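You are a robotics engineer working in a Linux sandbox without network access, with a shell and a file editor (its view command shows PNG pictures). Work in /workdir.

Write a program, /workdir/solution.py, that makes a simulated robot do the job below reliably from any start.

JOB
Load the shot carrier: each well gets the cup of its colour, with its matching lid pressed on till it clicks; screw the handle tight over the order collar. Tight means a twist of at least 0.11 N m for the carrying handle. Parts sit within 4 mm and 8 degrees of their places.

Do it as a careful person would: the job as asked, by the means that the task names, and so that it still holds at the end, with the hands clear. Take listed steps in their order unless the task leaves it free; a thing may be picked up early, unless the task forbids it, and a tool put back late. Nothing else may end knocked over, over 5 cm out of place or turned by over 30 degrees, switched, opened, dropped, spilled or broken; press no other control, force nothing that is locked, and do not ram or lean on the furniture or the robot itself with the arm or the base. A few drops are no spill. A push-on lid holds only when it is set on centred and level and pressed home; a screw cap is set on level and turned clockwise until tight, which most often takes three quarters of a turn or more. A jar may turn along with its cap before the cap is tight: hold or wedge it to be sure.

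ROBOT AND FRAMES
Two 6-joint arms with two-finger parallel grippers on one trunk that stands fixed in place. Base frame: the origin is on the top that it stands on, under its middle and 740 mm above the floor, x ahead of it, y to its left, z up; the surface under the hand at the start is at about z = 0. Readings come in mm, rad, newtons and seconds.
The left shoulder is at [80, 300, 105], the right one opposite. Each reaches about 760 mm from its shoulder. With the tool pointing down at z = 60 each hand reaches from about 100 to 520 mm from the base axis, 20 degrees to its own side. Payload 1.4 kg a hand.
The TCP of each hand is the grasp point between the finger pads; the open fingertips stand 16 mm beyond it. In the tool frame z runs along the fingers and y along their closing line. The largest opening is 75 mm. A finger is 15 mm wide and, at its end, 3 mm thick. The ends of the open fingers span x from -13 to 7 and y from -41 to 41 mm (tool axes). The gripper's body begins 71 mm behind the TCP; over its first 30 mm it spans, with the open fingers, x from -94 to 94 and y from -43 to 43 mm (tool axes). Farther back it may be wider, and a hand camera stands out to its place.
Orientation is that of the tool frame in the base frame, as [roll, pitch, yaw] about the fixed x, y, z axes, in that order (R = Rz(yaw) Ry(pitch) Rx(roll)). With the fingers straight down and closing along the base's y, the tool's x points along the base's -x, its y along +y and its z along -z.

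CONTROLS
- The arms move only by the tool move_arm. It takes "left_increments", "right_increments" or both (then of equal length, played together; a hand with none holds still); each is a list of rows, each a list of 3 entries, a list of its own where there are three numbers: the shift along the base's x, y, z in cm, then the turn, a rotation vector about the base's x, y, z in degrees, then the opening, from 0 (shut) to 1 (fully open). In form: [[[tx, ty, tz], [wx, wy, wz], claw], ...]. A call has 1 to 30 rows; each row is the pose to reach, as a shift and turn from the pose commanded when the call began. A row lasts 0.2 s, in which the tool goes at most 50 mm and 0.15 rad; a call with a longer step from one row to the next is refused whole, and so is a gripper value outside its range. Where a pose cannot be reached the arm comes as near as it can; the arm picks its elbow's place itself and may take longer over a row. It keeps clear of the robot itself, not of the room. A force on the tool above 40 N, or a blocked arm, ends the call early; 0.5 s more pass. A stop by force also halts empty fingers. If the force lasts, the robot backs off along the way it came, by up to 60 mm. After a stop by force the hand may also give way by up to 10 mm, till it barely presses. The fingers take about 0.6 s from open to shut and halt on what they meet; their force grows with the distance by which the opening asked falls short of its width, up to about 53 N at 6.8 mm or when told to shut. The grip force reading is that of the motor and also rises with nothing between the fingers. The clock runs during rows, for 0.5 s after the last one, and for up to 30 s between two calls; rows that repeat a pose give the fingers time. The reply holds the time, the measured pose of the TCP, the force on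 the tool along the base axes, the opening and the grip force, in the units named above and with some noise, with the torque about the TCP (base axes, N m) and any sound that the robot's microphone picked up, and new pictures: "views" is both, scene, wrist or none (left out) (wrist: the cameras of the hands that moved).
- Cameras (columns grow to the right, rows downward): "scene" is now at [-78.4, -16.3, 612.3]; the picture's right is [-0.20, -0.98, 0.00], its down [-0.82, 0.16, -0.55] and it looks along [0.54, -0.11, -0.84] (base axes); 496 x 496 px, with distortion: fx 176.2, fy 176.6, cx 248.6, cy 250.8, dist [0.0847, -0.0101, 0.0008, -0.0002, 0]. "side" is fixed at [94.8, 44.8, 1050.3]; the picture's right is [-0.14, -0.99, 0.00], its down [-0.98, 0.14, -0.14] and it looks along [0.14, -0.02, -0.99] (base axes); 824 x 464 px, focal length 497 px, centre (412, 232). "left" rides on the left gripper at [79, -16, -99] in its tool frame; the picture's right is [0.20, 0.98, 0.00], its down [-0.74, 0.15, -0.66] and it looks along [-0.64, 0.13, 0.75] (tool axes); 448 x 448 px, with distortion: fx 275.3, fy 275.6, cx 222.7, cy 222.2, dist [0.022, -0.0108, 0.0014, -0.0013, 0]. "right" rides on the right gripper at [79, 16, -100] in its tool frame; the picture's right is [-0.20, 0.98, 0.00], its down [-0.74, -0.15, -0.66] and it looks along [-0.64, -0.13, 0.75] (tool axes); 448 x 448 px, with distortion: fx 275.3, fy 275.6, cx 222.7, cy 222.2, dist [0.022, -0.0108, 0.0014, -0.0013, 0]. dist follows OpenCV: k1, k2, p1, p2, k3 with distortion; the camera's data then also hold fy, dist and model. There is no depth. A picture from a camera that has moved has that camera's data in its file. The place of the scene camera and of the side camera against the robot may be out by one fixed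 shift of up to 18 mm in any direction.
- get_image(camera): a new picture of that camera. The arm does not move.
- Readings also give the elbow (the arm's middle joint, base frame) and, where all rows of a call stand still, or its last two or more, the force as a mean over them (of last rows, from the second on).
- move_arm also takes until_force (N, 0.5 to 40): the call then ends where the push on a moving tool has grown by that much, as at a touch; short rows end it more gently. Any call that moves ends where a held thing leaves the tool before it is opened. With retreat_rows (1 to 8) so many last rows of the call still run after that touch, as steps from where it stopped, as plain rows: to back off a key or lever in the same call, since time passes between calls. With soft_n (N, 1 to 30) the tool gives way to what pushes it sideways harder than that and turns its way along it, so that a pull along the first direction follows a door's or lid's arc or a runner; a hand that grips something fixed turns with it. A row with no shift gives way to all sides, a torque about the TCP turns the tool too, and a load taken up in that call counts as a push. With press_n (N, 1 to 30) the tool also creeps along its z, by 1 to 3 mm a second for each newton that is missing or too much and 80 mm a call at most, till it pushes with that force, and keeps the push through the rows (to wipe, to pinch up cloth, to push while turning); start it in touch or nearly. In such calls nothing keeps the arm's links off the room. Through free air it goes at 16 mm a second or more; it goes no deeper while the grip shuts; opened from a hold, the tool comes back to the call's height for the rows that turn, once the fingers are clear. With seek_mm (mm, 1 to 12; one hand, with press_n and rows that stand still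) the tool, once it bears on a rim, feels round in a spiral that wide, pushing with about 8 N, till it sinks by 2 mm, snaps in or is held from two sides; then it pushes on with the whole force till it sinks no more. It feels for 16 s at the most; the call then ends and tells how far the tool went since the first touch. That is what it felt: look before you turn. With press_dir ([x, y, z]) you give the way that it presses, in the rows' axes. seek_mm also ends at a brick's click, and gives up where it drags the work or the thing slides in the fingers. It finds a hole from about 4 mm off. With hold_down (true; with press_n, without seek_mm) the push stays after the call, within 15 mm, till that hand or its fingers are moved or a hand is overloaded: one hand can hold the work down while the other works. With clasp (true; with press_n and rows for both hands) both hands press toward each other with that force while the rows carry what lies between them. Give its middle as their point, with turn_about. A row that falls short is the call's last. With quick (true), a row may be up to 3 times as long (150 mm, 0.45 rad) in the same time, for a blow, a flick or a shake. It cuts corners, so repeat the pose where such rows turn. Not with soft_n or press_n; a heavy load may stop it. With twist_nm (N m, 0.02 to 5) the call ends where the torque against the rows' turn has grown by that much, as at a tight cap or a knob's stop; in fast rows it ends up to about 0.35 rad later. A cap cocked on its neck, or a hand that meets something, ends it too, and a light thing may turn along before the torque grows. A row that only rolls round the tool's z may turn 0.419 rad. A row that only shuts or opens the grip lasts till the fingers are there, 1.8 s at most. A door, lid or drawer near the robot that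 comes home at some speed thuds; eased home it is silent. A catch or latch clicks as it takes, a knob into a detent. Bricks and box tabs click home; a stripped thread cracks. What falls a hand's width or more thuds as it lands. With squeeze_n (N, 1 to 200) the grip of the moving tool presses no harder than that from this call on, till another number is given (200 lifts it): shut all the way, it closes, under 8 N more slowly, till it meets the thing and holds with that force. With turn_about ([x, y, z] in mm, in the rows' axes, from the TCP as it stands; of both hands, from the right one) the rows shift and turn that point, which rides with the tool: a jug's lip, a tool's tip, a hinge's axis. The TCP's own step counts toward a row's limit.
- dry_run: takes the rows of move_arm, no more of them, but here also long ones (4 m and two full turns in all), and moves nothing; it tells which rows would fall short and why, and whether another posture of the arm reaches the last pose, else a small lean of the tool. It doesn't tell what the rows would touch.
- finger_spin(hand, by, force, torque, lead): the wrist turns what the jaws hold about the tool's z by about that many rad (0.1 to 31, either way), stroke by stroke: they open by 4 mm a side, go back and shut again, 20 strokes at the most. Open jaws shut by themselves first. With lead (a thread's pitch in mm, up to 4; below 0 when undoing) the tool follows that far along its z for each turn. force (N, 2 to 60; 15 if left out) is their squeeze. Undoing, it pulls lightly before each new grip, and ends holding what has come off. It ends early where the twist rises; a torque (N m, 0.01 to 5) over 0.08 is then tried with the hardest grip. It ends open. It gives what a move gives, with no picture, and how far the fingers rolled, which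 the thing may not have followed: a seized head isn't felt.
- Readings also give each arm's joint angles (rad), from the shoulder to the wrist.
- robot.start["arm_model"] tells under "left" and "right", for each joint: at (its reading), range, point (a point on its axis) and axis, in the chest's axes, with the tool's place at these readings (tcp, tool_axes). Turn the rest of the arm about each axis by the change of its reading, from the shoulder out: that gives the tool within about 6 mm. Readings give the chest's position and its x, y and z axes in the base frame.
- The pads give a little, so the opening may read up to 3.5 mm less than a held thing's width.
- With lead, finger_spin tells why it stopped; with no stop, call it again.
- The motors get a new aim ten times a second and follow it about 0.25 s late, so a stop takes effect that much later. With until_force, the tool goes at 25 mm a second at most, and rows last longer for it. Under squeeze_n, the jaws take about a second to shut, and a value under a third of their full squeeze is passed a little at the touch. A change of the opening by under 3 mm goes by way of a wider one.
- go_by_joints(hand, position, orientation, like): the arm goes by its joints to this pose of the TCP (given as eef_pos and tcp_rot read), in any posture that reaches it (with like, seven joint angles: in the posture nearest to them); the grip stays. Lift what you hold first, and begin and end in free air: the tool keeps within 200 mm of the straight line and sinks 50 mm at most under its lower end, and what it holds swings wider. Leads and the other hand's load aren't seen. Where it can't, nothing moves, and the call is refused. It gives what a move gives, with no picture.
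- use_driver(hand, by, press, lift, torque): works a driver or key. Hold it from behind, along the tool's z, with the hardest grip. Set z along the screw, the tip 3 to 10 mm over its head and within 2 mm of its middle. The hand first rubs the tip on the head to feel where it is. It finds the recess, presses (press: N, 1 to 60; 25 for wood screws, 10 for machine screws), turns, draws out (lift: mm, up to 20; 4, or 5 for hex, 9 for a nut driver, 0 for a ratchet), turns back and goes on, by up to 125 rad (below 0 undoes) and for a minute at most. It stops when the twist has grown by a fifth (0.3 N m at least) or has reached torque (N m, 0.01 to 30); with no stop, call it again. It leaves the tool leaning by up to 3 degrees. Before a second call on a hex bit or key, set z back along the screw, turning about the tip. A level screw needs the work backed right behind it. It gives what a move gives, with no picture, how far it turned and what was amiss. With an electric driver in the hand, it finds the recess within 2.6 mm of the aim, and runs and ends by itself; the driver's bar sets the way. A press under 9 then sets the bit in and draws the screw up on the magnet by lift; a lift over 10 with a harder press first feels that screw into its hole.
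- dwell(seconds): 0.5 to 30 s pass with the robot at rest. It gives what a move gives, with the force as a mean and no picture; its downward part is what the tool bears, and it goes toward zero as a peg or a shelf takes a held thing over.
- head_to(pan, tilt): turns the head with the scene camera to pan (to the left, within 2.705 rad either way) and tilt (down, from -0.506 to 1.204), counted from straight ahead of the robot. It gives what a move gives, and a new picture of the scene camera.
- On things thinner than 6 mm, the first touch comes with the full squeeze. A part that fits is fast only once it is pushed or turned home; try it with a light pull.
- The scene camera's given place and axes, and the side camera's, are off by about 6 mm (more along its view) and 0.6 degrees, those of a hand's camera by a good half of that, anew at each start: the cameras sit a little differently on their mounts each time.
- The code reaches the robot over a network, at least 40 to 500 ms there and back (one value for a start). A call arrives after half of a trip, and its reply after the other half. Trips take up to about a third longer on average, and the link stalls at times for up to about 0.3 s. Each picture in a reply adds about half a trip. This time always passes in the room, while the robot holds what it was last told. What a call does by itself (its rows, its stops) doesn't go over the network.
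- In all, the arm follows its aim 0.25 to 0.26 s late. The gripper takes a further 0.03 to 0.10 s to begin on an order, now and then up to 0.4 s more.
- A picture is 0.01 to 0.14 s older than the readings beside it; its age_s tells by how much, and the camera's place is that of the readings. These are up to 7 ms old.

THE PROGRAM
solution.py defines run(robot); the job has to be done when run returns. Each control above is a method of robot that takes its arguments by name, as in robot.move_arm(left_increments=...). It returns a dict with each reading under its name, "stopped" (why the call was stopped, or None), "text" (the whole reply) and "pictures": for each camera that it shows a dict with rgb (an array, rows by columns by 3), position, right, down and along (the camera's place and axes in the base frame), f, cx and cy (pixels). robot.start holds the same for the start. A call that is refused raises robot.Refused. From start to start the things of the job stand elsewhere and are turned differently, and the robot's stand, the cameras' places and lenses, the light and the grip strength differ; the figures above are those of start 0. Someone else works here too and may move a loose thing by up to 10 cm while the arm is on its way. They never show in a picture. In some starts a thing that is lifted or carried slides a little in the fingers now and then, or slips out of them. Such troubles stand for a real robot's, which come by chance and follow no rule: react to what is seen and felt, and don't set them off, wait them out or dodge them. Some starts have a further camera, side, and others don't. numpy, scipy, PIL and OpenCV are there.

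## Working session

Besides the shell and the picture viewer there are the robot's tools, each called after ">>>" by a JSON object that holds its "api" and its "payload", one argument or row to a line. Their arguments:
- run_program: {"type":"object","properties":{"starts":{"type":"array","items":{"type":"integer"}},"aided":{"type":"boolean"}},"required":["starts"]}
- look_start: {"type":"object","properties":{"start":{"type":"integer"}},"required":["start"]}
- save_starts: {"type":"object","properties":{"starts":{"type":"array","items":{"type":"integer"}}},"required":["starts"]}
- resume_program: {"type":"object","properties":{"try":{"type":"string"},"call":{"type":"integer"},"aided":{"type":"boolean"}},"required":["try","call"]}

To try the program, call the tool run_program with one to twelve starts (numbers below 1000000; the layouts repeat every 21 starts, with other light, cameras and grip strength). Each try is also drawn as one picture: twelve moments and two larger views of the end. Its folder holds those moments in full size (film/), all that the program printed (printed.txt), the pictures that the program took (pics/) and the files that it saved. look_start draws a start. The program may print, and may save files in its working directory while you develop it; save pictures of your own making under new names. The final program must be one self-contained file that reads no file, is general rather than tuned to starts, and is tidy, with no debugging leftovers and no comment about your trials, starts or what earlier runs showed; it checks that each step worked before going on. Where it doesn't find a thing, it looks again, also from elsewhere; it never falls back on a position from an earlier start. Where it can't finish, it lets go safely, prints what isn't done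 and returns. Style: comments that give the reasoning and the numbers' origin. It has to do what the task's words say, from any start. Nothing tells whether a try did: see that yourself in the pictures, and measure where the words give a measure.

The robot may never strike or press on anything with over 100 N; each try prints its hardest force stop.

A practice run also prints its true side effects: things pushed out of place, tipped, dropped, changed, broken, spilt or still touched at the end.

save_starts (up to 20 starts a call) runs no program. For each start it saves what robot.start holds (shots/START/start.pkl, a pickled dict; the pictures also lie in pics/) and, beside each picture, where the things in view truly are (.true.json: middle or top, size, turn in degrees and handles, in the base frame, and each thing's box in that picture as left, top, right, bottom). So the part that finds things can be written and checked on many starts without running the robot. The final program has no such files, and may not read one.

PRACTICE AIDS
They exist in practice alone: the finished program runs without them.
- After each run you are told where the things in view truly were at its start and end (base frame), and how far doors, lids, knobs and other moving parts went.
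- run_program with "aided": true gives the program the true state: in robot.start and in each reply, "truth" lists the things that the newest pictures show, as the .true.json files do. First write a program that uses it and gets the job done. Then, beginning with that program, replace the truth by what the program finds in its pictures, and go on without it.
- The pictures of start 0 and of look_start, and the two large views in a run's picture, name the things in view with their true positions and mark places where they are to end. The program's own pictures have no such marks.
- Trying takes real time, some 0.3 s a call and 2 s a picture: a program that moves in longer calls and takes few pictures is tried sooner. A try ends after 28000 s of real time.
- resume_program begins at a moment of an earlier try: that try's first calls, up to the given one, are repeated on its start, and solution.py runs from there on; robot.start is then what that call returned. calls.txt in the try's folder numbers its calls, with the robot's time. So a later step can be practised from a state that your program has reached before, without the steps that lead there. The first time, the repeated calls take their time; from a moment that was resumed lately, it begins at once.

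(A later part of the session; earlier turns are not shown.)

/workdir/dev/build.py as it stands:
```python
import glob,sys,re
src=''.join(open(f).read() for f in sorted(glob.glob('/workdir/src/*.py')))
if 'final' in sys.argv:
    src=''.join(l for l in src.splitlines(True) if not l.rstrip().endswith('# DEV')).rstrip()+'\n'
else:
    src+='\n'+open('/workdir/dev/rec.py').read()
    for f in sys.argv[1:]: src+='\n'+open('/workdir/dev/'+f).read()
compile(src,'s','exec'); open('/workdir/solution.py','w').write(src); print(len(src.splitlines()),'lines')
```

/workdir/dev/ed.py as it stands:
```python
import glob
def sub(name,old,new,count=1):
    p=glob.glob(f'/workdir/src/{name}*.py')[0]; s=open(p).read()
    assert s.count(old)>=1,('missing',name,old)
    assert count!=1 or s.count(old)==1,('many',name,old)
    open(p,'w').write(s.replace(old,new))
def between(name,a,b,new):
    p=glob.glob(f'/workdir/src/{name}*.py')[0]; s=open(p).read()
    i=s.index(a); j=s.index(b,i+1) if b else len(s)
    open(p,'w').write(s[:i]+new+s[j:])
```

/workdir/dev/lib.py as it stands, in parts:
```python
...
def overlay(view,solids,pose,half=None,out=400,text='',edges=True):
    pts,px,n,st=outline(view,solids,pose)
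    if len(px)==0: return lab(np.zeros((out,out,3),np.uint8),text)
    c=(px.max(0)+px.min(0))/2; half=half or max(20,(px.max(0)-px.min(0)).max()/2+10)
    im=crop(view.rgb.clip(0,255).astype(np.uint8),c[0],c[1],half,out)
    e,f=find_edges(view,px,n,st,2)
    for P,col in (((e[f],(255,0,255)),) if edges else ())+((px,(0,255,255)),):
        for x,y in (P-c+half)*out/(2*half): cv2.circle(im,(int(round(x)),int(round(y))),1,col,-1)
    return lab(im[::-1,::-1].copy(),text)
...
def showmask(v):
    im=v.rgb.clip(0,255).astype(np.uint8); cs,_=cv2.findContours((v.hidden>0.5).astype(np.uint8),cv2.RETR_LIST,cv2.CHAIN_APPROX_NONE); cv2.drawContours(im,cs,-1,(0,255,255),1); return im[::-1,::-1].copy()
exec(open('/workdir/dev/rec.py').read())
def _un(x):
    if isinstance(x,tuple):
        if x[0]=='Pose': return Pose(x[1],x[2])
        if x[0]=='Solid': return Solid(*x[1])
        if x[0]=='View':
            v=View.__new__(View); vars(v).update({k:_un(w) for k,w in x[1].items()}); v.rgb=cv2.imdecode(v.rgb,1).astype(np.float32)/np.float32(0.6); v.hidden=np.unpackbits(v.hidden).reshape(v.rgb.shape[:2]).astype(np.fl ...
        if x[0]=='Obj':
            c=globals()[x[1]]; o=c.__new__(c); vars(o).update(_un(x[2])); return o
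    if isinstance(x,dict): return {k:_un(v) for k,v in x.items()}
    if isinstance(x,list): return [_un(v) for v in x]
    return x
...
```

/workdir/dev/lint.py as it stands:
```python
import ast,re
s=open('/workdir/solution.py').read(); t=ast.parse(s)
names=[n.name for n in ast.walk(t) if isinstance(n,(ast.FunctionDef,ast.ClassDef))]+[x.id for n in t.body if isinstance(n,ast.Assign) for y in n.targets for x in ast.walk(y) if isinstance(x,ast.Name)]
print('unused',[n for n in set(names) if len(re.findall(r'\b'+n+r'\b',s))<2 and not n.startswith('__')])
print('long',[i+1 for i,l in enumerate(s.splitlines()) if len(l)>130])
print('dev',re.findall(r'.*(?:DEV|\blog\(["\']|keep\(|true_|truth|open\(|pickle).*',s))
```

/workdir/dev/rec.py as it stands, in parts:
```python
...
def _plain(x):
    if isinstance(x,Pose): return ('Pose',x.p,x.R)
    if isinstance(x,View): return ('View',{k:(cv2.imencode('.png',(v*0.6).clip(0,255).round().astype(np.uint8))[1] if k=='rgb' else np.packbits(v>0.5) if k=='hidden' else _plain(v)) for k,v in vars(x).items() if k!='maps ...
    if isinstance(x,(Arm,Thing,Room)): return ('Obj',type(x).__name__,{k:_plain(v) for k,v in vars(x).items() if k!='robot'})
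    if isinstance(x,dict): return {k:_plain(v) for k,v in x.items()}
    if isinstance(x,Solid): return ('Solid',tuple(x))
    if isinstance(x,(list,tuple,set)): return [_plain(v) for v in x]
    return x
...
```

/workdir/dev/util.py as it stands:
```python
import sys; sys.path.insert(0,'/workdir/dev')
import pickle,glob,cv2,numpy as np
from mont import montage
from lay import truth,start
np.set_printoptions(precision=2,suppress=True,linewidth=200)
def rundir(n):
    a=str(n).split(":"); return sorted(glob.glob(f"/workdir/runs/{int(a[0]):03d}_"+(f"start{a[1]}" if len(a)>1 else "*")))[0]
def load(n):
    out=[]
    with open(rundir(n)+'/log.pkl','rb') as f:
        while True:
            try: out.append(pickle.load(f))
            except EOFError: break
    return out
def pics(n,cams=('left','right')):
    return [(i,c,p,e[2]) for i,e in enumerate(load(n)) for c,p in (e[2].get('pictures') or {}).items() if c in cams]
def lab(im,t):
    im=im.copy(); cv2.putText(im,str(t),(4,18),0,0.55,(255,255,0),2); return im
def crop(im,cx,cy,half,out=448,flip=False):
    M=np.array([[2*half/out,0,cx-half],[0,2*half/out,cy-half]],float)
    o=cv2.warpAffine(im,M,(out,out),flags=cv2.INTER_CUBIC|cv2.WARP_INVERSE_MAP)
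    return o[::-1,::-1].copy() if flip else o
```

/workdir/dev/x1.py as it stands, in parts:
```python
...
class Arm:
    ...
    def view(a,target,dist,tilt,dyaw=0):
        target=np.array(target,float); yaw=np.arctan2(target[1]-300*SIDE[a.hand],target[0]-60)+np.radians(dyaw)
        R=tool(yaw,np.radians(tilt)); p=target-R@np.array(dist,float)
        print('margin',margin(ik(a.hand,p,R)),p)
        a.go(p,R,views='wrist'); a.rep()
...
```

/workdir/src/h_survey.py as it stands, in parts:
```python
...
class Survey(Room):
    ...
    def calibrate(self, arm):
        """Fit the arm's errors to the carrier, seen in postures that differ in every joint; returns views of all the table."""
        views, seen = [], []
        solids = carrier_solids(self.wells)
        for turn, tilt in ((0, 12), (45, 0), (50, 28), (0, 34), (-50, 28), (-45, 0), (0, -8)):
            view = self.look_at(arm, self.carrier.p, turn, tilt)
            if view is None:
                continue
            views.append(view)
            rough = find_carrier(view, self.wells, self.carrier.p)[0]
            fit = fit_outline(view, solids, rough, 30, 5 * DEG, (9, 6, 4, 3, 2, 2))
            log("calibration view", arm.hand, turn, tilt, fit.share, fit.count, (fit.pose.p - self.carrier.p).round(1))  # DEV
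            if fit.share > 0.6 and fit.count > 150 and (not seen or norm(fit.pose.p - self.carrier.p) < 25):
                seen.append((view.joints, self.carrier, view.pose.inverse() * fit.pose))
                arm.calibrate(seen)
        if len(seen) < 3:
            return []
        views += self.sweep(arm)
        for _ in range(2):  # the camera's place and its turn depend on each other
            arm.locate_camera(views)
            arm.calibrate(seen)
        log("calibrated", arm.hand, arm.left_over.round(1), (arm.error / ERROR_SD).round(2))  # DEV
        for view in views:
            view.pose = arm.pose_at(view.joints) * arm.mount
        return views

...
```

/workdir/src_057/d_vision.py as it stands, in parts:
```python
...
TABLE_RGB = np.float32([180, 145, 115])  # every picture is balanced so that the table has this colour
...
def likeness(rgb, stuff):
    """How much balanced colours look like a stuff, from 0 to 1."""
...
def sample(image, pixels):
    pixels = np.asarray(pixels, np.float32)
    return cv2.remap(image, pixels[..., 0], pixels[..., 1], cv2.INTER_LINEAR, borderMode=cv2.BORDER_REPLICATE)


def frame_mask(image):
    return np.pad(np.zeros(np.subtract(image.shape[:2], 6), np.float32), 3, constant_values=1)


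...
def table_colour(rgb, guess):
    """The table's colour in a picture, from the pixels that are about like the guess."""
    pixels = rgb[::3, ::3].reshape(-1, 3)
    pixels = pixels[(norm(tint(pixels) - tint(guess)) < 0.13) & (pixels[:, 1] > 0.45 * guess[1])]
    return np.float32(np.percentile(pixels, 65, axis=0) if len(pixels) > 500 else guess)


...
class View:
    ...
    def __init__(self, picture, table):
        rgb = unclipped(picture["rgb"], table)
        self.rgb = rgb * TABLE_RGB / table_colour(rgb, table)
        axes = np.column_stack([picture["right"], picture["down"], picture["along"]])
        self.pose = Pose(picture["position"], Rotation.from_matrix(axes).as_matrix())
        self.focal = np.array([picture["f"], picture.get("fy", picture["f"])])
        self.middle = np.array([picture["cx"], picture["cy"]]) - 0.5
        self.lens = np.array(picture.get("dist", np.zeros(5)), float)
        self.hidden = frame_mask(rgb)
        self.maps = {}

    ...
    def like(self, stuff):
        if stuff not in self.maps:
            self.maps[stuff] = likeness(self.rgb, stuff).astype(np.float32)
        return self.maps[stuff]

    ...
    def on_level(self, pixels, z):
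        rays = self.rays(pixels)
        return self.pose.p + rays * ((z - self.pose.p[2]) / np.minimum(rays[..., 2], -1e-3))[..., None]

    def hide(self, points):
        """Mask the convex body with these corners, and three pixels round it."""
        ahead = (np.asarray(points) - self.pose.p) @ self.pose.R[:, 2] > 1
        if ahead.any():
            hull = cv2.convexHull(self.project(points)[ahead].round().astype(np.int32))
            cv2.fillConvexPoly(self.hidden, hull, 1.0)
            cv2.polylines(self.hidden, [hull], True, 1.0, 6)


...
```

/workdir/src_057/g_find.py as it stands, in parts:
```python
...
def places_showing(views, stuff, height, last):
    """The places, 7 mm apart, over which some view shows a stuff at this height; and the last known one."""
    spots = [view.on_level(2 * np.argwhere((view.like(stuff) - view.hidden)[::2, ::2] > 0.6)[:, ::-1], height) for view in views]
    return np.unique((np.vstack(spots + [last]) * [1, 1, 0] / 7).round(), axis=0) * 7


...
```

```bash
cd /workdir/dev && grep -n "\.hidden\|\.like(\|\.rgb\|frame_mask\|\.maps" ../src/*.py | cut -c1-190; cat > e1.py <<'EOF'
from ed import *
sub('d_','''    pixels = np.asarray(pixels, np.float32)
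    return cv2.remap(image, pixels[..., 0], pixels[..., 1], cv2.INTER_LINEAR, borderMode=cv2.BORDER_REPLICATE)
''','''    """An image's values at any pixels.  Images are kept in whole hundredths, which takes a third of the memory."""
    columns, rows = np.moveaxis(np.asarray(pixels, np.float32), -1, 0)
    return cv2.remap(image, columns, rows, cv2.INTER_LINEAR, borderMode=cv2.BORDER_REPLICATE) * np.float32(0.01)
''')
sub('d_','np.float32), 3, constant_values=1)','np.uint8), 3, constant_values=100)')
sub('d_','self.rgb = rgb * TABLE_RGB / table_colour(rgb, table)','self.rgb = np.uint16(100 * np.minimum(rgb * TABLE_RGB / table_colour(rgb, table), 650))')
sub('d_','likeness(self.rgb, stuff).astype(np.float32)','np.uint8(100 * likeness(self.rgb * np.float32(0.01), stuff) + 0.5)')
sub('d_','hull, 1.0)','hull, 100)'); sub('d_','True, 1.0, 6)','True, 100, 6)')
sub('g_','''    spots = [view.on_level(2 * np.argwhere((view.like(stuff) - view.hidden)[::2, ::2] > 0.6)[:, ::-1], height) for view in views]''',
'''    spots = [view.on_level(2 * np.argwhere((view.like(stuff) > 60 + view.hidden)[::2, ::2])[:, ::-1], height) for view in views]''')
s=open('rec.py').read().replace('(v*0.6).clip','(v*np.float32(0.006)).clip'); open('rec.py','w').write(s)
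s=open('lib.py').read().replace('v.rgb=cv2.imdecode(v.rgb,1).astype(np.float32)/np.float32(0.6)','v.rgb=np.uint16(cv2.imdecode(v.rgb,1)/np.float32(0.006))').replace('.reshape(v.rgb.shape[:2]).astype(np.float32)','.reshape(v.rgb.shape[:2])*np.uint8(100)').replace('view.rgb.clip','(view.rgb/100).clip').replace('im=v.rgb.clip','im=(v.rgb/100).clip'); open('lib.py','w').write(s)
EOF
python3 e1.py; python3 mem.py
```

```text
../src/d_vision.py:37:def frame_mask(image):
../src/d_vision.py:79:        self.rgb = rgb * TABLE_RGB / table_colour(rgb, table)
../src/d_vision.py:85:        self.hidden = frame_mask(rgb)
../src/d_vision.py:86:        self.maps = {}
../src/d_vision.py:90:        view.hidden = frame_mask(self.rgb)
../src/d_vision.py:94:        if stuff not in self.maps:
../src/d_vision.py:95:            self.maps[stuff] = likeness(self.rgb, stuff).astype(np.float32)
../src/d_vision.py:96:        return self.maps[stuff]
../src/d_vision.py:126:            cv2.fillConvexPoly(self.hidden, hull, 1.0)
../src/d_vision.py:127:            cv2.polylines(self.hidden, [hull], True, 1.0, 6)
../src/d_vision.py:186:    keep &= sample(view.hidden, pixels[None])[0] < 0.01
../src/d_vision.py:194:        return sample(view.rgb, centres[:, None] + steps[:, None] * normals[:, None])
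../src/e_arm.py:165:        red = np.sort([view.rgb[..., 0] for view in views], axis=0)[-2]
../src/g_find.py:28:                visible = 1 - sample(view.hidden, pixels)
../src/g_find.py:29:                shown = shown + (sample(view.like(stuff), pixels) * visible).mean(1)
../src/g_find.py:110:    spots = [view.on_level(2 * np.argwhere((view.like(stuff) - view.hidden)[::2, ::2] > 0.6)[:, ::-1], height) for view in views]
../src/h_survey.py:164:            return sum(sample(view.hidden, view.project(place + disc(20, height))[None]).mean() < 0.3 for view in views)
py (10, 10, ['3292'])
imports (78, 78, ['37860'])
leaflet  (95, 109, ['48516'])
carrier  (97, 109, ['50640'])
calibrated left (124, 137, ['76096'])
carrier  (124, 142, ['76108'])
calibrated right (159, 159, ['112392'])
carrier  (156, 167, ['109356'])
found green lid [259.  12.   0.] 1.09 (186, 194, ['139980'])
found blue lid [177. -94.   0.] 0.99 (186, 194, ['139988'])
found yellow lid [278. 162.   0.] 0.99 (186, 194, ['139988'])
found stand [ 289. -173.    0.] 0.99 (186, 194, ['139988'])
found collar [ 317. -202.    0.] 0.99 (184, 194, ['137564'])
found handle [  96. -161.    0.] 0.84 (183, 194, ['137052'])
found red lid [  80. -120.    0.] 0.79 (183, 194, ['137052'])
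found green cup [601.  70.   0.] 0.75 (183, 194, ['137052'])
found red cup [ 518. -182.    0.] 0.64 (183, 194, ['137052'])
found yellow cup [764.  52.   0.] 0.56 (183, 194, ['137052'])
found blue cup [ 731. -104.    0.] 0.55 (183, 194, ['137052'])
seek green cup (191, 194, ['144276'])
seek red cup (191, 194, ['144280'])
DIVERGED /workdir/runs/061_start3046/pics/105_left.png [476.36  68.7  216.82] [545.8   67.61 174.99]
seek yellow cup (191, 194, ['144284'])
(179, 194, ['132456']) 10.010847091674805
```

```bash
cd /workdir/dev && python3 replay.py 61 3046 2>&1 | grep -E "^carrier|calibrat" | cut -c1-150 > /workdir/out/a.txt; grep -E "\] carrier|calibrat" ../runs/061_start3046/out.txt | cut -d']' -f2- | cut -c1-150 > /workdir/out/b.txt; paste -d'\n' /workdir/out/a.txt /workdir/out/b.txt | sed 's/calibration view//' | head -40
```

```text
carrier [419.75 -43.25   0.  ] 0.7866161679849029
 carrier [419.75 -43.5    0.  ] 0.79
 left 0 12 0.9330985915492958 530 [-6.8  2.9 -0.7]
  left 0 12 0.93 530 [-7.1  2.7 -0.5]
 left 45 0 0.9019607843137255 506 [-0.1 -0.9  1.1]
  left 45 0 0.90 506 [-1.3 -0.5  1.1]
 left 50 28 0.9357277882797732 495 [-0.1 -0.3  0.7]
  left 50 28 0.94 495 [-0.6 -0.2  0.5]
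 left 0 34 0.9243027888446215 464 [ 0.8  1.9 -1.5]
  left 0 34 0.92 464 [ 0.8  2.3 -2.3]
 left -50 28 0.964 482 [0.9 0.7 1.1]
  left -50 28 0.96 482 [ 1.4 -0.3  1.2]
 left -45 0 0.9471698113207547 502 [-1.2 -0.9  0.2]
  left -45 0 0.95 502 [-0.8 -1.7  0.7]
 left 0 -8 0.9197952218430034 539 [-0.9  0.   0.3]
  left 0 -8 0.92 539 [-0.6  0.1  0. ]
calibrated left [1.1 0.6 1.  2.1 1.6 2.  1.2] [-0.33  0.22 -0.03 -0.84 -0.18  0.27  0.36 -0.6  -0.46  0.22  0.51 -0.4   0.09  0.43 -0.45]
 calibrated left [1.1 0.4 0.7 2.3 1.8 2.4 1. ] [-0.28  0.23 -0.15 -0.74 -0.14  0.15  0.46 -0.59 -0.33  0.24  0.28 -0.68  1.34  0.36  0.12]
carrier [419.  -43.5   0. ] 0.8005050364881754
 carrier [419.5 -44.    0. ] 0.80
 right 0 12 0.9194630872483222 548 [2.9 4.  7. ]
  right 0 12 0.92 549 [3.1 4.5 7.1]
 right 45 0 0.9106529209621993 530 [ 0.9 -2.2  0.3]
  right 45 0 0.91 530 [ 0.  -2.2 -0.1]
 right 50 28 0.8703703703703703 470 [-1.3 -0.2 -1.8]
  right 50 28 0.87 469 [-0.7 -0.4 -1.3]
 right 0 34 0.8950381679389313 469 [ 0.  -0.3 -1.8]
  right 0 34 0.90 469 [-0.3 -0.2 -1.5]
 right -50 28 0.9180633147113594 493 [ 2.3 -1.1  0.7]
  right -50 28 0.92 491 [ 2.3 -1.3  0.7]
 right -45 0 0.9413735343383585 562 [ 0.8 -0.7 -0.2]
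  right -45 0 0.94 562 [ 0.9 -0.9 -0.2]
 right 0 -8 0.9303135888501742 534 [ 0.6 -0.2 -0. ]
  right 0 -8 0.93 534 [ 0.3 -0.4  0.1]
calibrated right [2.8 1.2 1.2 1.8 0.9 0.7 1.4] [ 0.32  0.1   0.07  1.09 -0.54  0.33 -0.74 -0.3   1.41 -0.   -0.3  -0.67  0.42 -0.19  0.13]
 calibrated right [2.5 0.9 1.4 2.  0.9 1.  1.2] [ 0.06  0.11  0.11  1.03 -0.52  0.33 -0.65 -0.32  1.19  0.2  -0.28 -0.55  0.66  0.03  0.08]
carrier [419.5 -44.    0. ] 0.7916666781529784
 carrier [419.5 -44.    0. ] 0.79
```

```bash
cd /workdir/dev && python3 build.py final && python3 lint.py; cd /workdir; md5sum solution.py; wc solution.py; grep -n -i "truth\|DEV\|pickle\|open(" solution.py | head -20; free -m
```

```text
2012 lines
unused []
long []
dev []
604138e2943b03560c74b440c9e78cca  solution.py
  2012  12833 101526 solution.py
               total        used        free      shared  buff/cache   available
Mem:            3984         430        3100          13         732        3553
Swap:              0           0           0
```

>>> {"api": "run_program", "payload": {
  "starts": [3048,3049,3050,3051,3052,3053,3054,3055,3056,3057,3058,3067]
}}

```text
start 3048: the program ran to its end; ended at 927 s after 421 calls; force stops 0; side effects: none; picture: runs/063_start3048/film.png
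truly, at the start (base frame, mm): shot carrier middle [286.0, -36.0, 25.0], turned -88.0 degrees; green shot cup middle [149.0, -158.0, 26.0], turned 46.0 degrees; yellow shot cup middle [348.0, 106.0, 26.0], turned -14.0 degrees; red shot cup middle [184.0, 196.0, 26.0], turned -65.0 degrees; order collar middle [480.0, -283.0, 10.0], turned 122.0 degrees; green shot lid middle [423.0, -110.0, 6.0], turned 126.0 degrees; yellow shot lid middle [203.0, 106.0, 6.0], turned -135.0 degrees; red shot lid middle [300.0, -191.0, 6.0], turned -25.0 degrees; carrying handle middle [129.0, 9.0, 52.0], turned 97.0 degrees; blue shot cup middle [370.0, 280.0, 26.0], turned -90.0 degrees; blue shot lid middle [350.0, -280.0, 6.0], turned -90.0 degrees; leaflet middle [598.0, 15.0, 133.0], turned -93.0 degrees
truly, at the end (base frame, mm): shot carrier middle [286.0, -35.0, 25.0], turned -89.0 degrees; green shot cup middle [261.0, -80.0, 42.0], turned 94.0 degrees; yellow shot cup middle [335.0, -35.0, 42.0], turned -31.0 degrees; red shot cup middle [259.0, 8.0, 42.0], turned -119.0 degrees; order collar middle [286.0, -35.0, 26.0], turned 159.0 degrees; green shot lid middle [261.0, -80.0, 66.0], turned 97.0 degrees; yellow shot lid middle [335.0, -35.0, 66.0], turned -124.0 degrees; red shot lid middle [259.0, 8.0, 66.0], turned 7.0 degrees; carrying handle middle [286.0, -35.0, 88.0], turned 109.0 degrees; blue shot lid middle [350.0, -280.0, 6.0], turned -90.0 degrees; blue shot cup middle [370.0, 280.0, 26.0], turned -90.0 degrees
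Trouble with the yellow lid: the yellow lid is not where it was.
The carrier is loaded: each lid clicked, and the handle took 0.29 N m.

start 3049: the program ran to its end; ended at 1040 s after 449 calls; force stops 0; side effects: none; picture: runs/063_start3049/film.png
truly, at the start (base frame, mm): shot carrier middle [439.0, -59.0, 25.0], turned -6.0 degrees; green shot cup middle [417.0, 92.0, 26.0], turned 56.0 degrees; yellow shot cup middle [245.0, 185.0, 26.0], turned -129.0 degrees; red shot cup middle [254.0, 46.0, 26.0], turned 100.0 degrees; order collar middle [480.0, -342.0, 10.0], turned 73.0 degrees; green shot lid middle [599.0, -378.0, 6.0], turned -5.0 degrees; yellow shot lid middle [342.0, -219.0, 6.0], turned 64.0 degrees; red shot lid middle [256.0, -97.0, 6.0], turned -156.0 degrees; carrying handle middle [314.0, -20.0, 52.0], turned 172.0 degrees; blue shot lid middle [400.0, -380.0, 6.0], turned -90.0 degrees; blue shot cup middle [420.0, 180.0, 26.0], turned -90.0 degrees; leaflet middle [658.0, -87.0, 133.0], turned -88.0 degrees
truly, at the end (base frame, mm): shot carrier middle [439.0, -60.0, 25.0], turned -6.0 degrees; green shot cup middle [479.0, -90.0, 42.0], turned 53.0 degrees; yellow shot cup middle [445.0, -11.0, 42.0], turned -150.0 degrees; red shot cup middle [394.0, -79.0, 42.0], turned 44.0 degrees; order collar middle [439.0, -60.0, 26.0], turned 151.0 degrees; green shot lid middle [479.0, -90.0, 66.0], turned 1.0 degrees; yellow shot lid middle [445.0, -11.0, 66.0], turned 85.0 degrees; red shot lid middle [394.0, -79.0, 66.0], turned -166.0 degrees; carrying handle middle [439.0, -60.0, 88.0], turned -172.0 degrees; blue shot lid middle [400.0, -380.0, 6.0], turned -90.0 degrees; blue shot cup middle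 [420.0, 180.0, 26.0], turned -90.0 degrees
The carrier is loaded: each lid clicked, and the handle took 0.28 N m.

start 3050: the program ran to its end; ended at 1096 s after 435 calls; force stops 0; side effects: none; picture: runs/063_start3050/film.png
truly, at the start (base frame, mm): shot carrier middle [409.0, -107.0, 25.0], turned -175.0 degrees; green shot cup middle [203.0, 260.0, 26.0], turned -137.0 degrees; yellow shot cup middle [372.0, 101.0, 26.0], turned -25.0 degrees; red shot cup middle [279.0, 159.0, 26.0], turned -108.0 degrees; order collar middle [313.0, -285.0, 10.0], turned 11.0 degrees; green shot lid middle [492.0, 99.0, 6.0], turned -19.0 degrees; yellow shot lid middle [268.0, -162.0, 6.0], turned 174.0 degrees; red shot lid middle [475.0, -363.0, 6.0], turned 89.0 degrees; carrying handle middle [299.0, -428.0, 52.0], turned -15.0 degrees; blue shot cup middle [420.0, 230.0, 26.0], turned -90.0 degrees; blue shot lid middle [400.0, -330.0, 6.0], turned -90.0 degrees; leaflet middle [660.0, -72.0, 133.0], turned -92.0 degrees
truly, at the end (base frame, mm): shot carrier middle [410.0, -107.0, 25.0], turned -176.0 degrees; green shot cup middle [364.0, -84.0, 42.0], turned 145.0 degrees; yellow shot cup middle [412.0, -157.0, 42.0], turned -56.0 degrees; red shot cup middle [450.0, -80.0, 42.0], turned -143.0 degrees; order collar middle [410.0, -106.0, 26.0], turned 5.0 degrees; green shot lid middle [364.0, -84.0, 66.0], turned -46.0 degrees; yellow shot lid middle [412.0, -157.0, 66.0], turned 162.0 degrees; red shot lid middle [450.0, -80.0, 66.0], turned 127.0 degrees; carrying handle middle [410.0, -107.0, 88.0], turned 80.0 degrees; blue shot lid middle [400.0, -330.0, 6.0], turned -90.0 degrees; blue shot cup middle [420.0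, 230.0, 26.0], turned -90.0 degrees
The carrier is loaded: each lid clicked, and the handle took 0.26 N m.

start 3051: the program ran to its end; ended at 952 s after 426 calls; force stops 0; side effects: none; picture: runs/063_start3051/film.png
truly, at the start (base frame, mm): shot carrier middle [273.0, 0.0, 25.0], turned 45.0 degrees; green shot cup middle [72.0, 144.0, 26.0], turned 123.0 degrees; yellow shot cup middle [226.0, 195.0, 26.0], turned -153.0 degrees; red shot cup middle [375.0, 190.0, 26.0], turned 138.0 degrees; order collar middle [484.0, -222.0, 10.0], turned 115.0 degrees; green shot lid middle [490.0, -382.0, 6.0], turned -119.0 degrees; yellow shot lid middle [267.0, -191.0, 6.0], turned -163.0 degrees; red shot lid middle [237.0, -329.0, 6.0], turned 25.0 degrees; carrying handle middle [443.0, 99.0, 52.0], turned -93.0 degrees; blue shot cup middle [370.0, 280.0, 26.0], turned -90.0 degrees; blue shot lid middle [350.0, -280.0, 6.0], turned -90.0 degrees; leaflet middle [608.0, 29.0, 133.0], turned -92.0 degrees
truly, at the end (base frame, mm): shot carrier middle [274.0, 1.0, 25.0], turned 44.0 degrees; green shot cup middle [321.0, 12.0, 42.0], turned 126.0 degrees; yellow shot cup middle [238.0, 37.0, 42.0], turned 164.0 degrees; red shot cup middle [259.0, -47.0, 42.0], turned 107.0 degrees; order collar middle [274.0, 1.0, 26.0], turned -171.0 degrees; green shot lid middle [321.0, 12.0, 66.0], turned -59.0 degrees; yellow shot lid middle [238.0, 37.0, 66.0], turned -129.0 degrees; red shot lid middle [259.0, -47.0, 66.0], turned 117.0 degrees; carrying handle middle [274.0, 1.0, 88.0], turned -82.0 degrees; blue shot cup middle [370.0, 280.0, 26.0], turned -90.0 degrees; blue shot lid middle [350.0, -280.0, 6.0], turned -90.0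 degrees
The carrier is loaded: each lid clicked, and the handle took 0.26 N m.

start 3052: the program ran to its end; ended at 1129 s after 452 calls; force stops 0; side effects: none; picture: runs/063_start3052/film.png
truly, at the start (base frame, mm): shot carrier middle [251.0, 144.0, 25.0], turned 17.0 degrees; green shot cup middle [164.0, -151.0, 26.0], turned 113.0 degrees; yellow shot cup middle [270.0, -47.0, 26.0], turned -114.0 degrees; red shot cup middle [451.0, 175.0, 26.0], turned 117.0 degrees; order collar middle [348.0, -33.0, 10.0], turned 61.0 degrees; green shot lid middle [460.0, 47.0, 6.0], turned -162.0 degrees; yellow shot lid middle [236.0, -304.0, 6.0], turned -11.0 degrees; red shot lid middle [367.0, -170.0, 6.0], turned -132.0 degrees; carrying handle middle [273.0, -206.0, 52.0], turned -94.0 degrees; blue shot cup middle [420.0, 280.0, 26.0], turned -90.0 degrees; blue shot lid middle [400.0, -280.0, 6.0], turned -90.0 degrees; leaflet middle [658.0, -16.0, 133.0], turned -91.0 degrees
truly, at the end (base frame, mm): shot carrier middle [251.0, 144.0, 25.0], turned 17.0 degrees; green shot cup middle [299.0, 134.0, 42.0], turned 178.0 degrees; yellow shot cup middle [235.0, 191.0, 42.0], turned -66.0 degrees; red shot cup middle [217.0, 108.0, 42.0], turned 105.0 degrees; order collar middle [251.0, 144.0, 26.0], turned 95.0 degrees; green shot lid middle [299.0, 134.0, 66.0], turned -165.0 degrees; yellow shot lid middle [235.0, 191.0, 66.0], turned 14.0 degrees; red shot lid middle [217.0, 108.0, 66.0], turned -45.0 degrees; carrying handle middle [251.0, 144.0, 88.0], turned 16.0 degrees; blue shot lid middle [400.0, -280.0, 6.0], turned -90.0 degrees; blue shot cup middle [420.0, 280.0, 26.0], turned -90.0 degrees
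Trouble with the collar: the collar is not where it was.
The carrier is loaded: each lid clicked, and the handle took 0.34 N m.

start 3053: the program ran to its end; ended at 957 s after 440 calls; force stops 0; side effects: none; picture: runs/063_start3053/film.png
truly, at the start (base frame, mm): shot carrier middle [439.0, 121.0, 25.0], turned -49.0 degrees; green shot cup middle [327.0, 36.0, 26.0], turned -6.0 degrees; yellow shot cup middle [320.0, 230.0, 26.0], turned 175.0 degrees; red shot cup middle [423.0, 347.0, 26.0], turned 84.0 degrees; order collar middle [332.0, -88.0, 10.0], turned 16.0 degrees; green shot lid middle [230.0, -84.0, 6.0], turned -111.0 degrees; yellow shot lid middle [202.0, 137.0, 6.0], turned -136.0 degrees; red shot lid middle [110.0, 99.0, 6.0], turned -64.0 degrees; carrying handle middle [51.0, -136.0, 52.0], turned -106.0 degrees; blue shot lid middle [191.0, -163.0, 6.0], turned -135.0 degrees; blue shot cup middle [601.0, 219.0, 26.0], turned -135.0 degrees; leaflet middle [566.0, -117.0, 133.0], turned -138.0 degrees
truly, at the end (base frame, mm): shot carrier middle [439.0, 123.0, 25.0], turned -52.0 degrees; green shot cup middle [446.0, 72.0, 42.0], turned 7.0 degrees; yellow shot cup middle [477.0, 154.0, 42.0], turned 167.0 degrees; red shot cup middle [393.0, 141.0, 42.0], turned 46.0 degrees; order collar middle [439.0, 123.0, 26.0], turned 58.0 degrees; green shot lid middle [446.0, 72.0, 66.0], turned -78.0 degrees; yellow shot lid middle [477.0, 154.0, 66.0], turned -124.0 degrees; red shot lid middle [393.0, 141.0, 66.0], turned -37.0 degrees; carrying handle middle [439.0, 123.0, 88.0], turned 31.0 degrees; blue shot lid middle [191.0, -163.0, 6.0], turned -135.0 degrees; blue shot cup middle [601.0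, 219.0, 26.0], turned -135.0 degrees
The carrier is loaded: each lid clicked, and the handle took 0.33 N m.

start 3054: the program ran to its end; ended at 1054 s after 433 calls; force stops 0; side effects: none; picture: runs/063_start3054/film.png
truly, at the start (base frame, mm): shot carrier middle [173.0, 41.0, 25.0], turned -60.0 degrees; green shot cup middle [363.0, 114.0, 26.0], turned 12.0 degrees; yellow shot cup middle [346.0, -60.0, 26.0], turned -73.0 degrees; red shot cup middle [470.0, 191.0, 26.0], turned 73.0 degrees; order collar middle [488.0, 46.0, 10.0], turned -8.0 degrees; green shot lid middle [580.0, -279.0, 6.0], turned 94.0 degrees; yellow shot lid middle [438.0, -58.0, 6.0], turned 79.0 degrees; red shot lid middle [207.0, -206.0, 6.0], turned 157.0 degrees; carrying handle middle [430.0, 22.0, 52.0], turned -53.0 degrees; blue shot cup middle [420.0, 330.0, 26.0], turned -90.0 degrees; blue shot lid middle [400.0, -230.0, 6.0], turned -90.0 degrees; leaflet middle [659.0, 60.0, 133.0], turned -90.0 degrees
truly, at the end (base frame, mm): shot carrier middle [173.0, 41.0, 25.0], turned -61.0 degrees; green shot cup middle [172.0, -10.0, 42.0], turned -29.0 degrees; yellow shot cup middle [216.0, 64.0, 42.0], turned -46.0 degrees; red shot cup middle [129.0, 66.0, 42.0], turned 10.0 degrees; order collar middle [173.0, 40.0, 26.0], turned -135.0 degrees; green shot lid middle [172.0, -10.0, 66.0], turned 168.0 degrees; yellow shot lid middle [216.0, 64.0, 66.0], turned 63.0 degrees; red shot lid middle [129.0, 66.0, 66.0], turned -126.0 degrees; carrying handle middle [173.0, 41.0, 88.0], turned -43.0 degrees; blue shot cup middle [420.0, 330.0, 26.0], turned -90.0 degrees; blue shot lid middle [400.0, -230.0, 6.0], turned -90.0 degrees
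The carrier is loaded: each lid clicked, and the handle took 0.31 N m.

start 3055: the program ran to its end; ended at 1000 s after 438 calls; force stops 0; side effects: none; picture: runs/063_start3055/film.png
truly, at the start (base frame, mm): shot carrier middle [369.0, -18.0, 25.0], turned -81.0 degrees; green shot cup middle [290.0, 161.0, 26.0], turned 18.0 degrees; yellow shot cup middle [196.0, 89.0, 26.0], turned -2.0 degrees; red shot cup middle [403.0, 150.0, 26.0], turned 26.0 degrees; order collar middle [274.0, -190.0, 10.0], turned -35.0 degrees; green shot lid middle [270.0, -325.0, 6.0], turned -33.0 degrees; yellow shot lid middle [365.0, -207.0, 6.0], turned -16.0 degrees; red shot lid middle [128.0, -96.0, 6.0], turned 106.0 degrees; carrying handle middle [517.0, -69.0, 52.0], turned -127.0 degrees; blue shot cup middle [420.0, 230.0, 26.0], turned -90.0 degrees; blue shot lid middle [400.0, -330.0, 6.0], turned -90.0 degrees; leaflet middle [659.0, -40.0, 133.0], turned -90.0 degrees
truly, at the end (base frame, mm): shot carrier middle [368.0, -18.0, 25.0], turned -83.0 degrees; green shot cup middle [348.0, -64.0, 42.0], turned -3.0 degrees; yellow shot cup middle [417.0, -12.0, 42.0], turned -36.0 degrees; red shot cup middle [337.0, 21.0, 42.0], turned 31.0 degrees; order collar middle [368.0, -18.0, 26.0], turned 4.0 degrees; green shot lid middle [348.0, -64.0, 66.0], turned 31.0 degrees; yellow shot lid middle [417.0, -12.0, 66.0], turned 5.0 degrees; red shot lid middle [337.0, 21.0, 66.0], turned 90.0 degrees; carrying handle middle [368.0, -18.0, 88.0], turned -78.0 degrees; blue shot lid middle [400.0, -330.0, 6.0], turned -90.0 degrees; blue shot cup middle [420.0, 230.0, 26.0], turned -90.0 degrees
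The carrier is loaded: each lid clicked, and the handle took 0.26 N m.

start 3056: the program ran to its end; ended at 1081 s after 473 calls; force stops 0; side effects: none; picture: runs/063_start3056/film.png
truly, at the start (base frame, mm): shot carrier middle [342.0, -152.0, 25.0], turned 89.0 degrees; green shot cup middle [500.0, -37.0, 26.0], turned -65.0 degrees; yellow shot cup middle [152.0, 80.0, 26.0], turned 142.0 degrees; red shot cup middle [410.0, 22.0, 26.0], turned 158.0 degrees; order collar middle [361.0, -428.0, 10.0], turned 130.0 degrees; green shot lid middle [722.0, -398.0, 6.0], turned 97.0 degrees; yellow shot lid middle [307.0, -349.0, 6.0], turned 65.0 degrees; red shot lid middle [420.0, -398.0, 6.0], turned -51.0 degrees; carrying handle middle [535.0, -171.0, 52.0], turned -166.0 degrees; blue shot cup middle [276.0, 106.0, 26.0], turned -45.0 degrees; leaflet middle [634.0, 88.0, 133.0], turned -43.0 degrees; blue shot lid middle [658.0, -304.0, 6.0], turned -45.0 degrees
truly, at the end (base frame, mm): shot carrier middle [342.0, -152.0, 25.0], turned 88.0 degrees; green shot cup middle [368.0, -110.0, 42.0], turned -66.0 degrees; yellow shot cup middle [291.0, -149.0, 42.0], turned 98.0 degrees; red shot cup middle [364.0, -196.0, 42.0], turned 112.0 degrees; order collar middle [342.0, -151.0, 26.0], turned 175.0 degrees; green shot lid middle [368.0, -110.0, 66.0], turned 136.0 degrees; yellow shot lid middle [291.0, -149.0, 66.0], turned 108.0 degrees; red shot lid middle [364.0, -196.0, 66.0], turned -18.0 degrees; carrying handle middle [342.0, -152.0, 88.0], turned -117.0 degrees; blue shot cup middle [276.0, 106.0, 26.0], turned -45.0 degrees
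Trouble with the collar: the collar is not where it was.
Trouble with the green lid: the fingers shut to 0 mm on the green lid.
The carrier is loaded: each lid clicked, and the handle took 0.25 N m.

start 3057: the program ran to its end; ended at 945 s after 418 calls; force stops 0; side effects: none; picture: runs/063_start3057/film.png
truly, at the start (base frame, mm): shot carrier middle [325.0, -108.0, 25.0], turned 178.0 degrees; green shot cup middle [412.0, 89.0, 26.0], turned -117.0 degrees; yellow shot cup middle [90.0, -63.0, 26.0], turned -27.0 degrees; red shot cup middle [146.0, 157.0, 26.0], turned -168.0 degrees; order collar middle [460.0, -175.0, 10.0], turned -156.0 degrees; green shot lid middle [247.0, -425.0, 6.0], turned 130.0 degrees; yellow shot lid middle [418.0, -422.0, 6.0], turned -115.0 degrees; red shot lid middle [135.0, -180.0, 6.0], turned -169.0 degrees; carrying handle middle [252.0, 74.0, 52.0], turned 53.0 degrees; blue shot cup middle [370.0, 230.0, 26.0], turned -90.0 degrees; blue shot lid middle [350.0, -330.0, 6.0], turned -90.0 degrees; leaflet middle [609.0, -40.0, 133.0], turned -90.0 degrees
truly, at the end (base frame, mm): shot carrier middle [325.0, -106.0, 25.0], turned 176.0 degrees; green shot cup middle [283.0, -79.0, 42.0], turned -148.0 degrees; yellow shot cup middle [320.0, -157.0, 42.0], turned -137.0 degrees; red shot cup middle [369.0, -85.0, 42.0], turned 112.0 degrees; order collar middle [325.0, -106.0, 26.0], turned -150.0 degrees; green shot lid middle [283.0, -79.0, 66.0], turned -129.0 degrees; yellow shot lid middle [320.0, -157.0, 66.0], turned -67.0 degrees; red shot lid middle [369.0, -85.0, 66.0], turned -158.0 degrees; carrying handle middle [325.0, -106.0, 88.0], turned 63.0 degrees; blue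 shot lid middle [350.0, -330.0, 6.0], turned -90.0 degrees; blue shot cup middle [370.0, 230.0, 26.0], turned -90.0 degrees
The carrier is loaded: each lid clicked, and the handle took 0.33 N m.

start 3058: the program ran to its end; ended at 997 s after 457 calls; force stops 0; side effects: none; picture: runs/063_start3058/film.png
truly, at the start (base frame, mm): shot carrier middle [389.0, 24.0, 25.0], turned 162.0 degrees; green shot cup middle [357.0, -234.0, 26.0], turned -170.0 degrees; yellow shot cup middle [295.0, 348.0, 26.0], turned 10.0 degrees; red shot cup middle [210.0, 78.0, 26.0], turned 108.0 degrees; order collar middle [577.0, -325.0, 10.0], turned 112.0 degrees; green shot lid middle [243.0, -296.0, 6.0], turned 108.0 degrees; yellow shot lid middle [162.0, -11.0, 6.0], turned 123.0 degrees; red shot lid middle [323.0, -420.0, 6.0], turned 6.0 degrees; carrying handle middle [218.0, -193.0, 52.0], turned -37.0 degrees; blue shot lid middle [400.0, -330.0, 6.0], turned -90.0 degrees; blue shot cup middle [420.0, 230.0, 26.0], turned -90.0 degrees; leaflet middle [649.0, 7.0, 133.0], turned -88.0 degrees
truly, at the end (base frame, mm): shot carrier middle [388.0, 25.0, 25.0], turned 161.0 degrees; green shot cup middle [356.0, 63.0, 42.0], turned -123.0 degrees; yellow shot cup middle [371.0, -23.0, 42.0], turned -46.0 degrees; red shot cup middle [436.0, 34.0, 42.0], turned 127.0 degrees; order collar middle [388.0, 25.0, 26.0], turned -152.0 degrees; green shot lid middle [356.0, 63.0, 66.0], turned -172.0 degrees; yellow shot lid middle [371.0, -23.0, 66.0], turned 93.0 degrees; red shot lid middle [436.0, 34.0, 66.0], turned 72.0 degrees; carrying handle middle [388.0, 25.0, 88.0], turned 22.0 degrees; blue shot lid middle [400.0, -330.0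, 6.0], turned -90.0 degrees; blue shot cup middle [420.0, 230.0, 26.0], turned -90.0 degrees
The carrier is loaded: each lid clicked, and the handle took 0.31 N m.

start 3067: the program ran to its end; ended at 1422 s after 534 calls; force stops 0; side effects: none; picture: runs/063_start3067/film.png
truly, at the start (base frame, mm): shot carrier middle [415.0, -53.0, 25.0], turned -169.0 degrees; green shot cup middle [600.0, 57.0, 26.0], turned -107.0 degrees; yellow shot cup middle [767.0, 37.0, 26.0], turned -104.0 degrees; red shot cup middle [511.0, -194.0, 26.0], turned -122.0 degrees; order collar middle [309.0, -210.0, 10.0], turned 114.0 degrees; green shot lid middle [255.0, 5.0, 6.0], turned -146.0 degrees; yellow shot lid middle [276.0, 154.0, 6.0], turned -166.0 degrees; red shot lid middle [76.0, -123.0, 6.0], turned -44.0 degrees; carrying handle middle [87.0, -160.0, 52.0], turned 127.0 degrees; leaflet middle [444.0, -357.0, 133.0], turned -180.0 degrees; blue shot lid middle [170.0, -100.0, 6.0], turned 180.0 degrees; blue shot cup middle [730.0, -120.0, 26.0], turned 180.0 degrees
truly, at the end (base frame, mm): shot carrier middle [412.0, -51.0, 25.0], turned -174.0 degrees; green shot cup middle [366.0, -30.0, 42.0], turned -135.0 degrees; yellow shot cup middle [416.0, -102.0, 42.0], turned -104.0 degrees; red shot cup middle [452.0, -22.0, 42.0], turned -104.0 degrees; order collar middle [412.0, -52.0, 26.0], turned 164.0 degrees; green shot lid middle [366.0, -30.0, 66.0], turned -143.0 degrees; yellow shot lid middle [416.0, -102.0, 66.0], turned 153.0 degrees; red shot lid middle [452.0, -22.0, 66.0], turned -71.0 degrees; carrying handle middle [412.0, -51.0, 88.0], turned 139.0 degrees; blue shot lid middle [170.0, -100.0, 6.0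], turned 180.0 degrees; leaflet middle [444.0, -357.0, 133.0], turned -180.0 degrees
The carrier is loaded: each lid clicked, and the handle took 0.22 N m.
```

```bash
cd /workdir; cp -r src src_063; md5sum solution.py runs/063_start3048/solution.py; ls runs/063_start3067; cat runs/063_start3056/printed.txt
```

```text
604138e2943b03560c74b440c9e78cca  solution.py
604138e2943b03560c74b440c9e78cca  runs/063_start3048/solution.py
calls.txt
film
film.png
pics
printed.txt
solution.py
Trouble with the collar: the collar is not where it was.
Trouble with the green lid: the fingers shut to 0 mm on the green lid.
The carrier is loaded: each lid clicked, and the handle took 0.25 N m.
```

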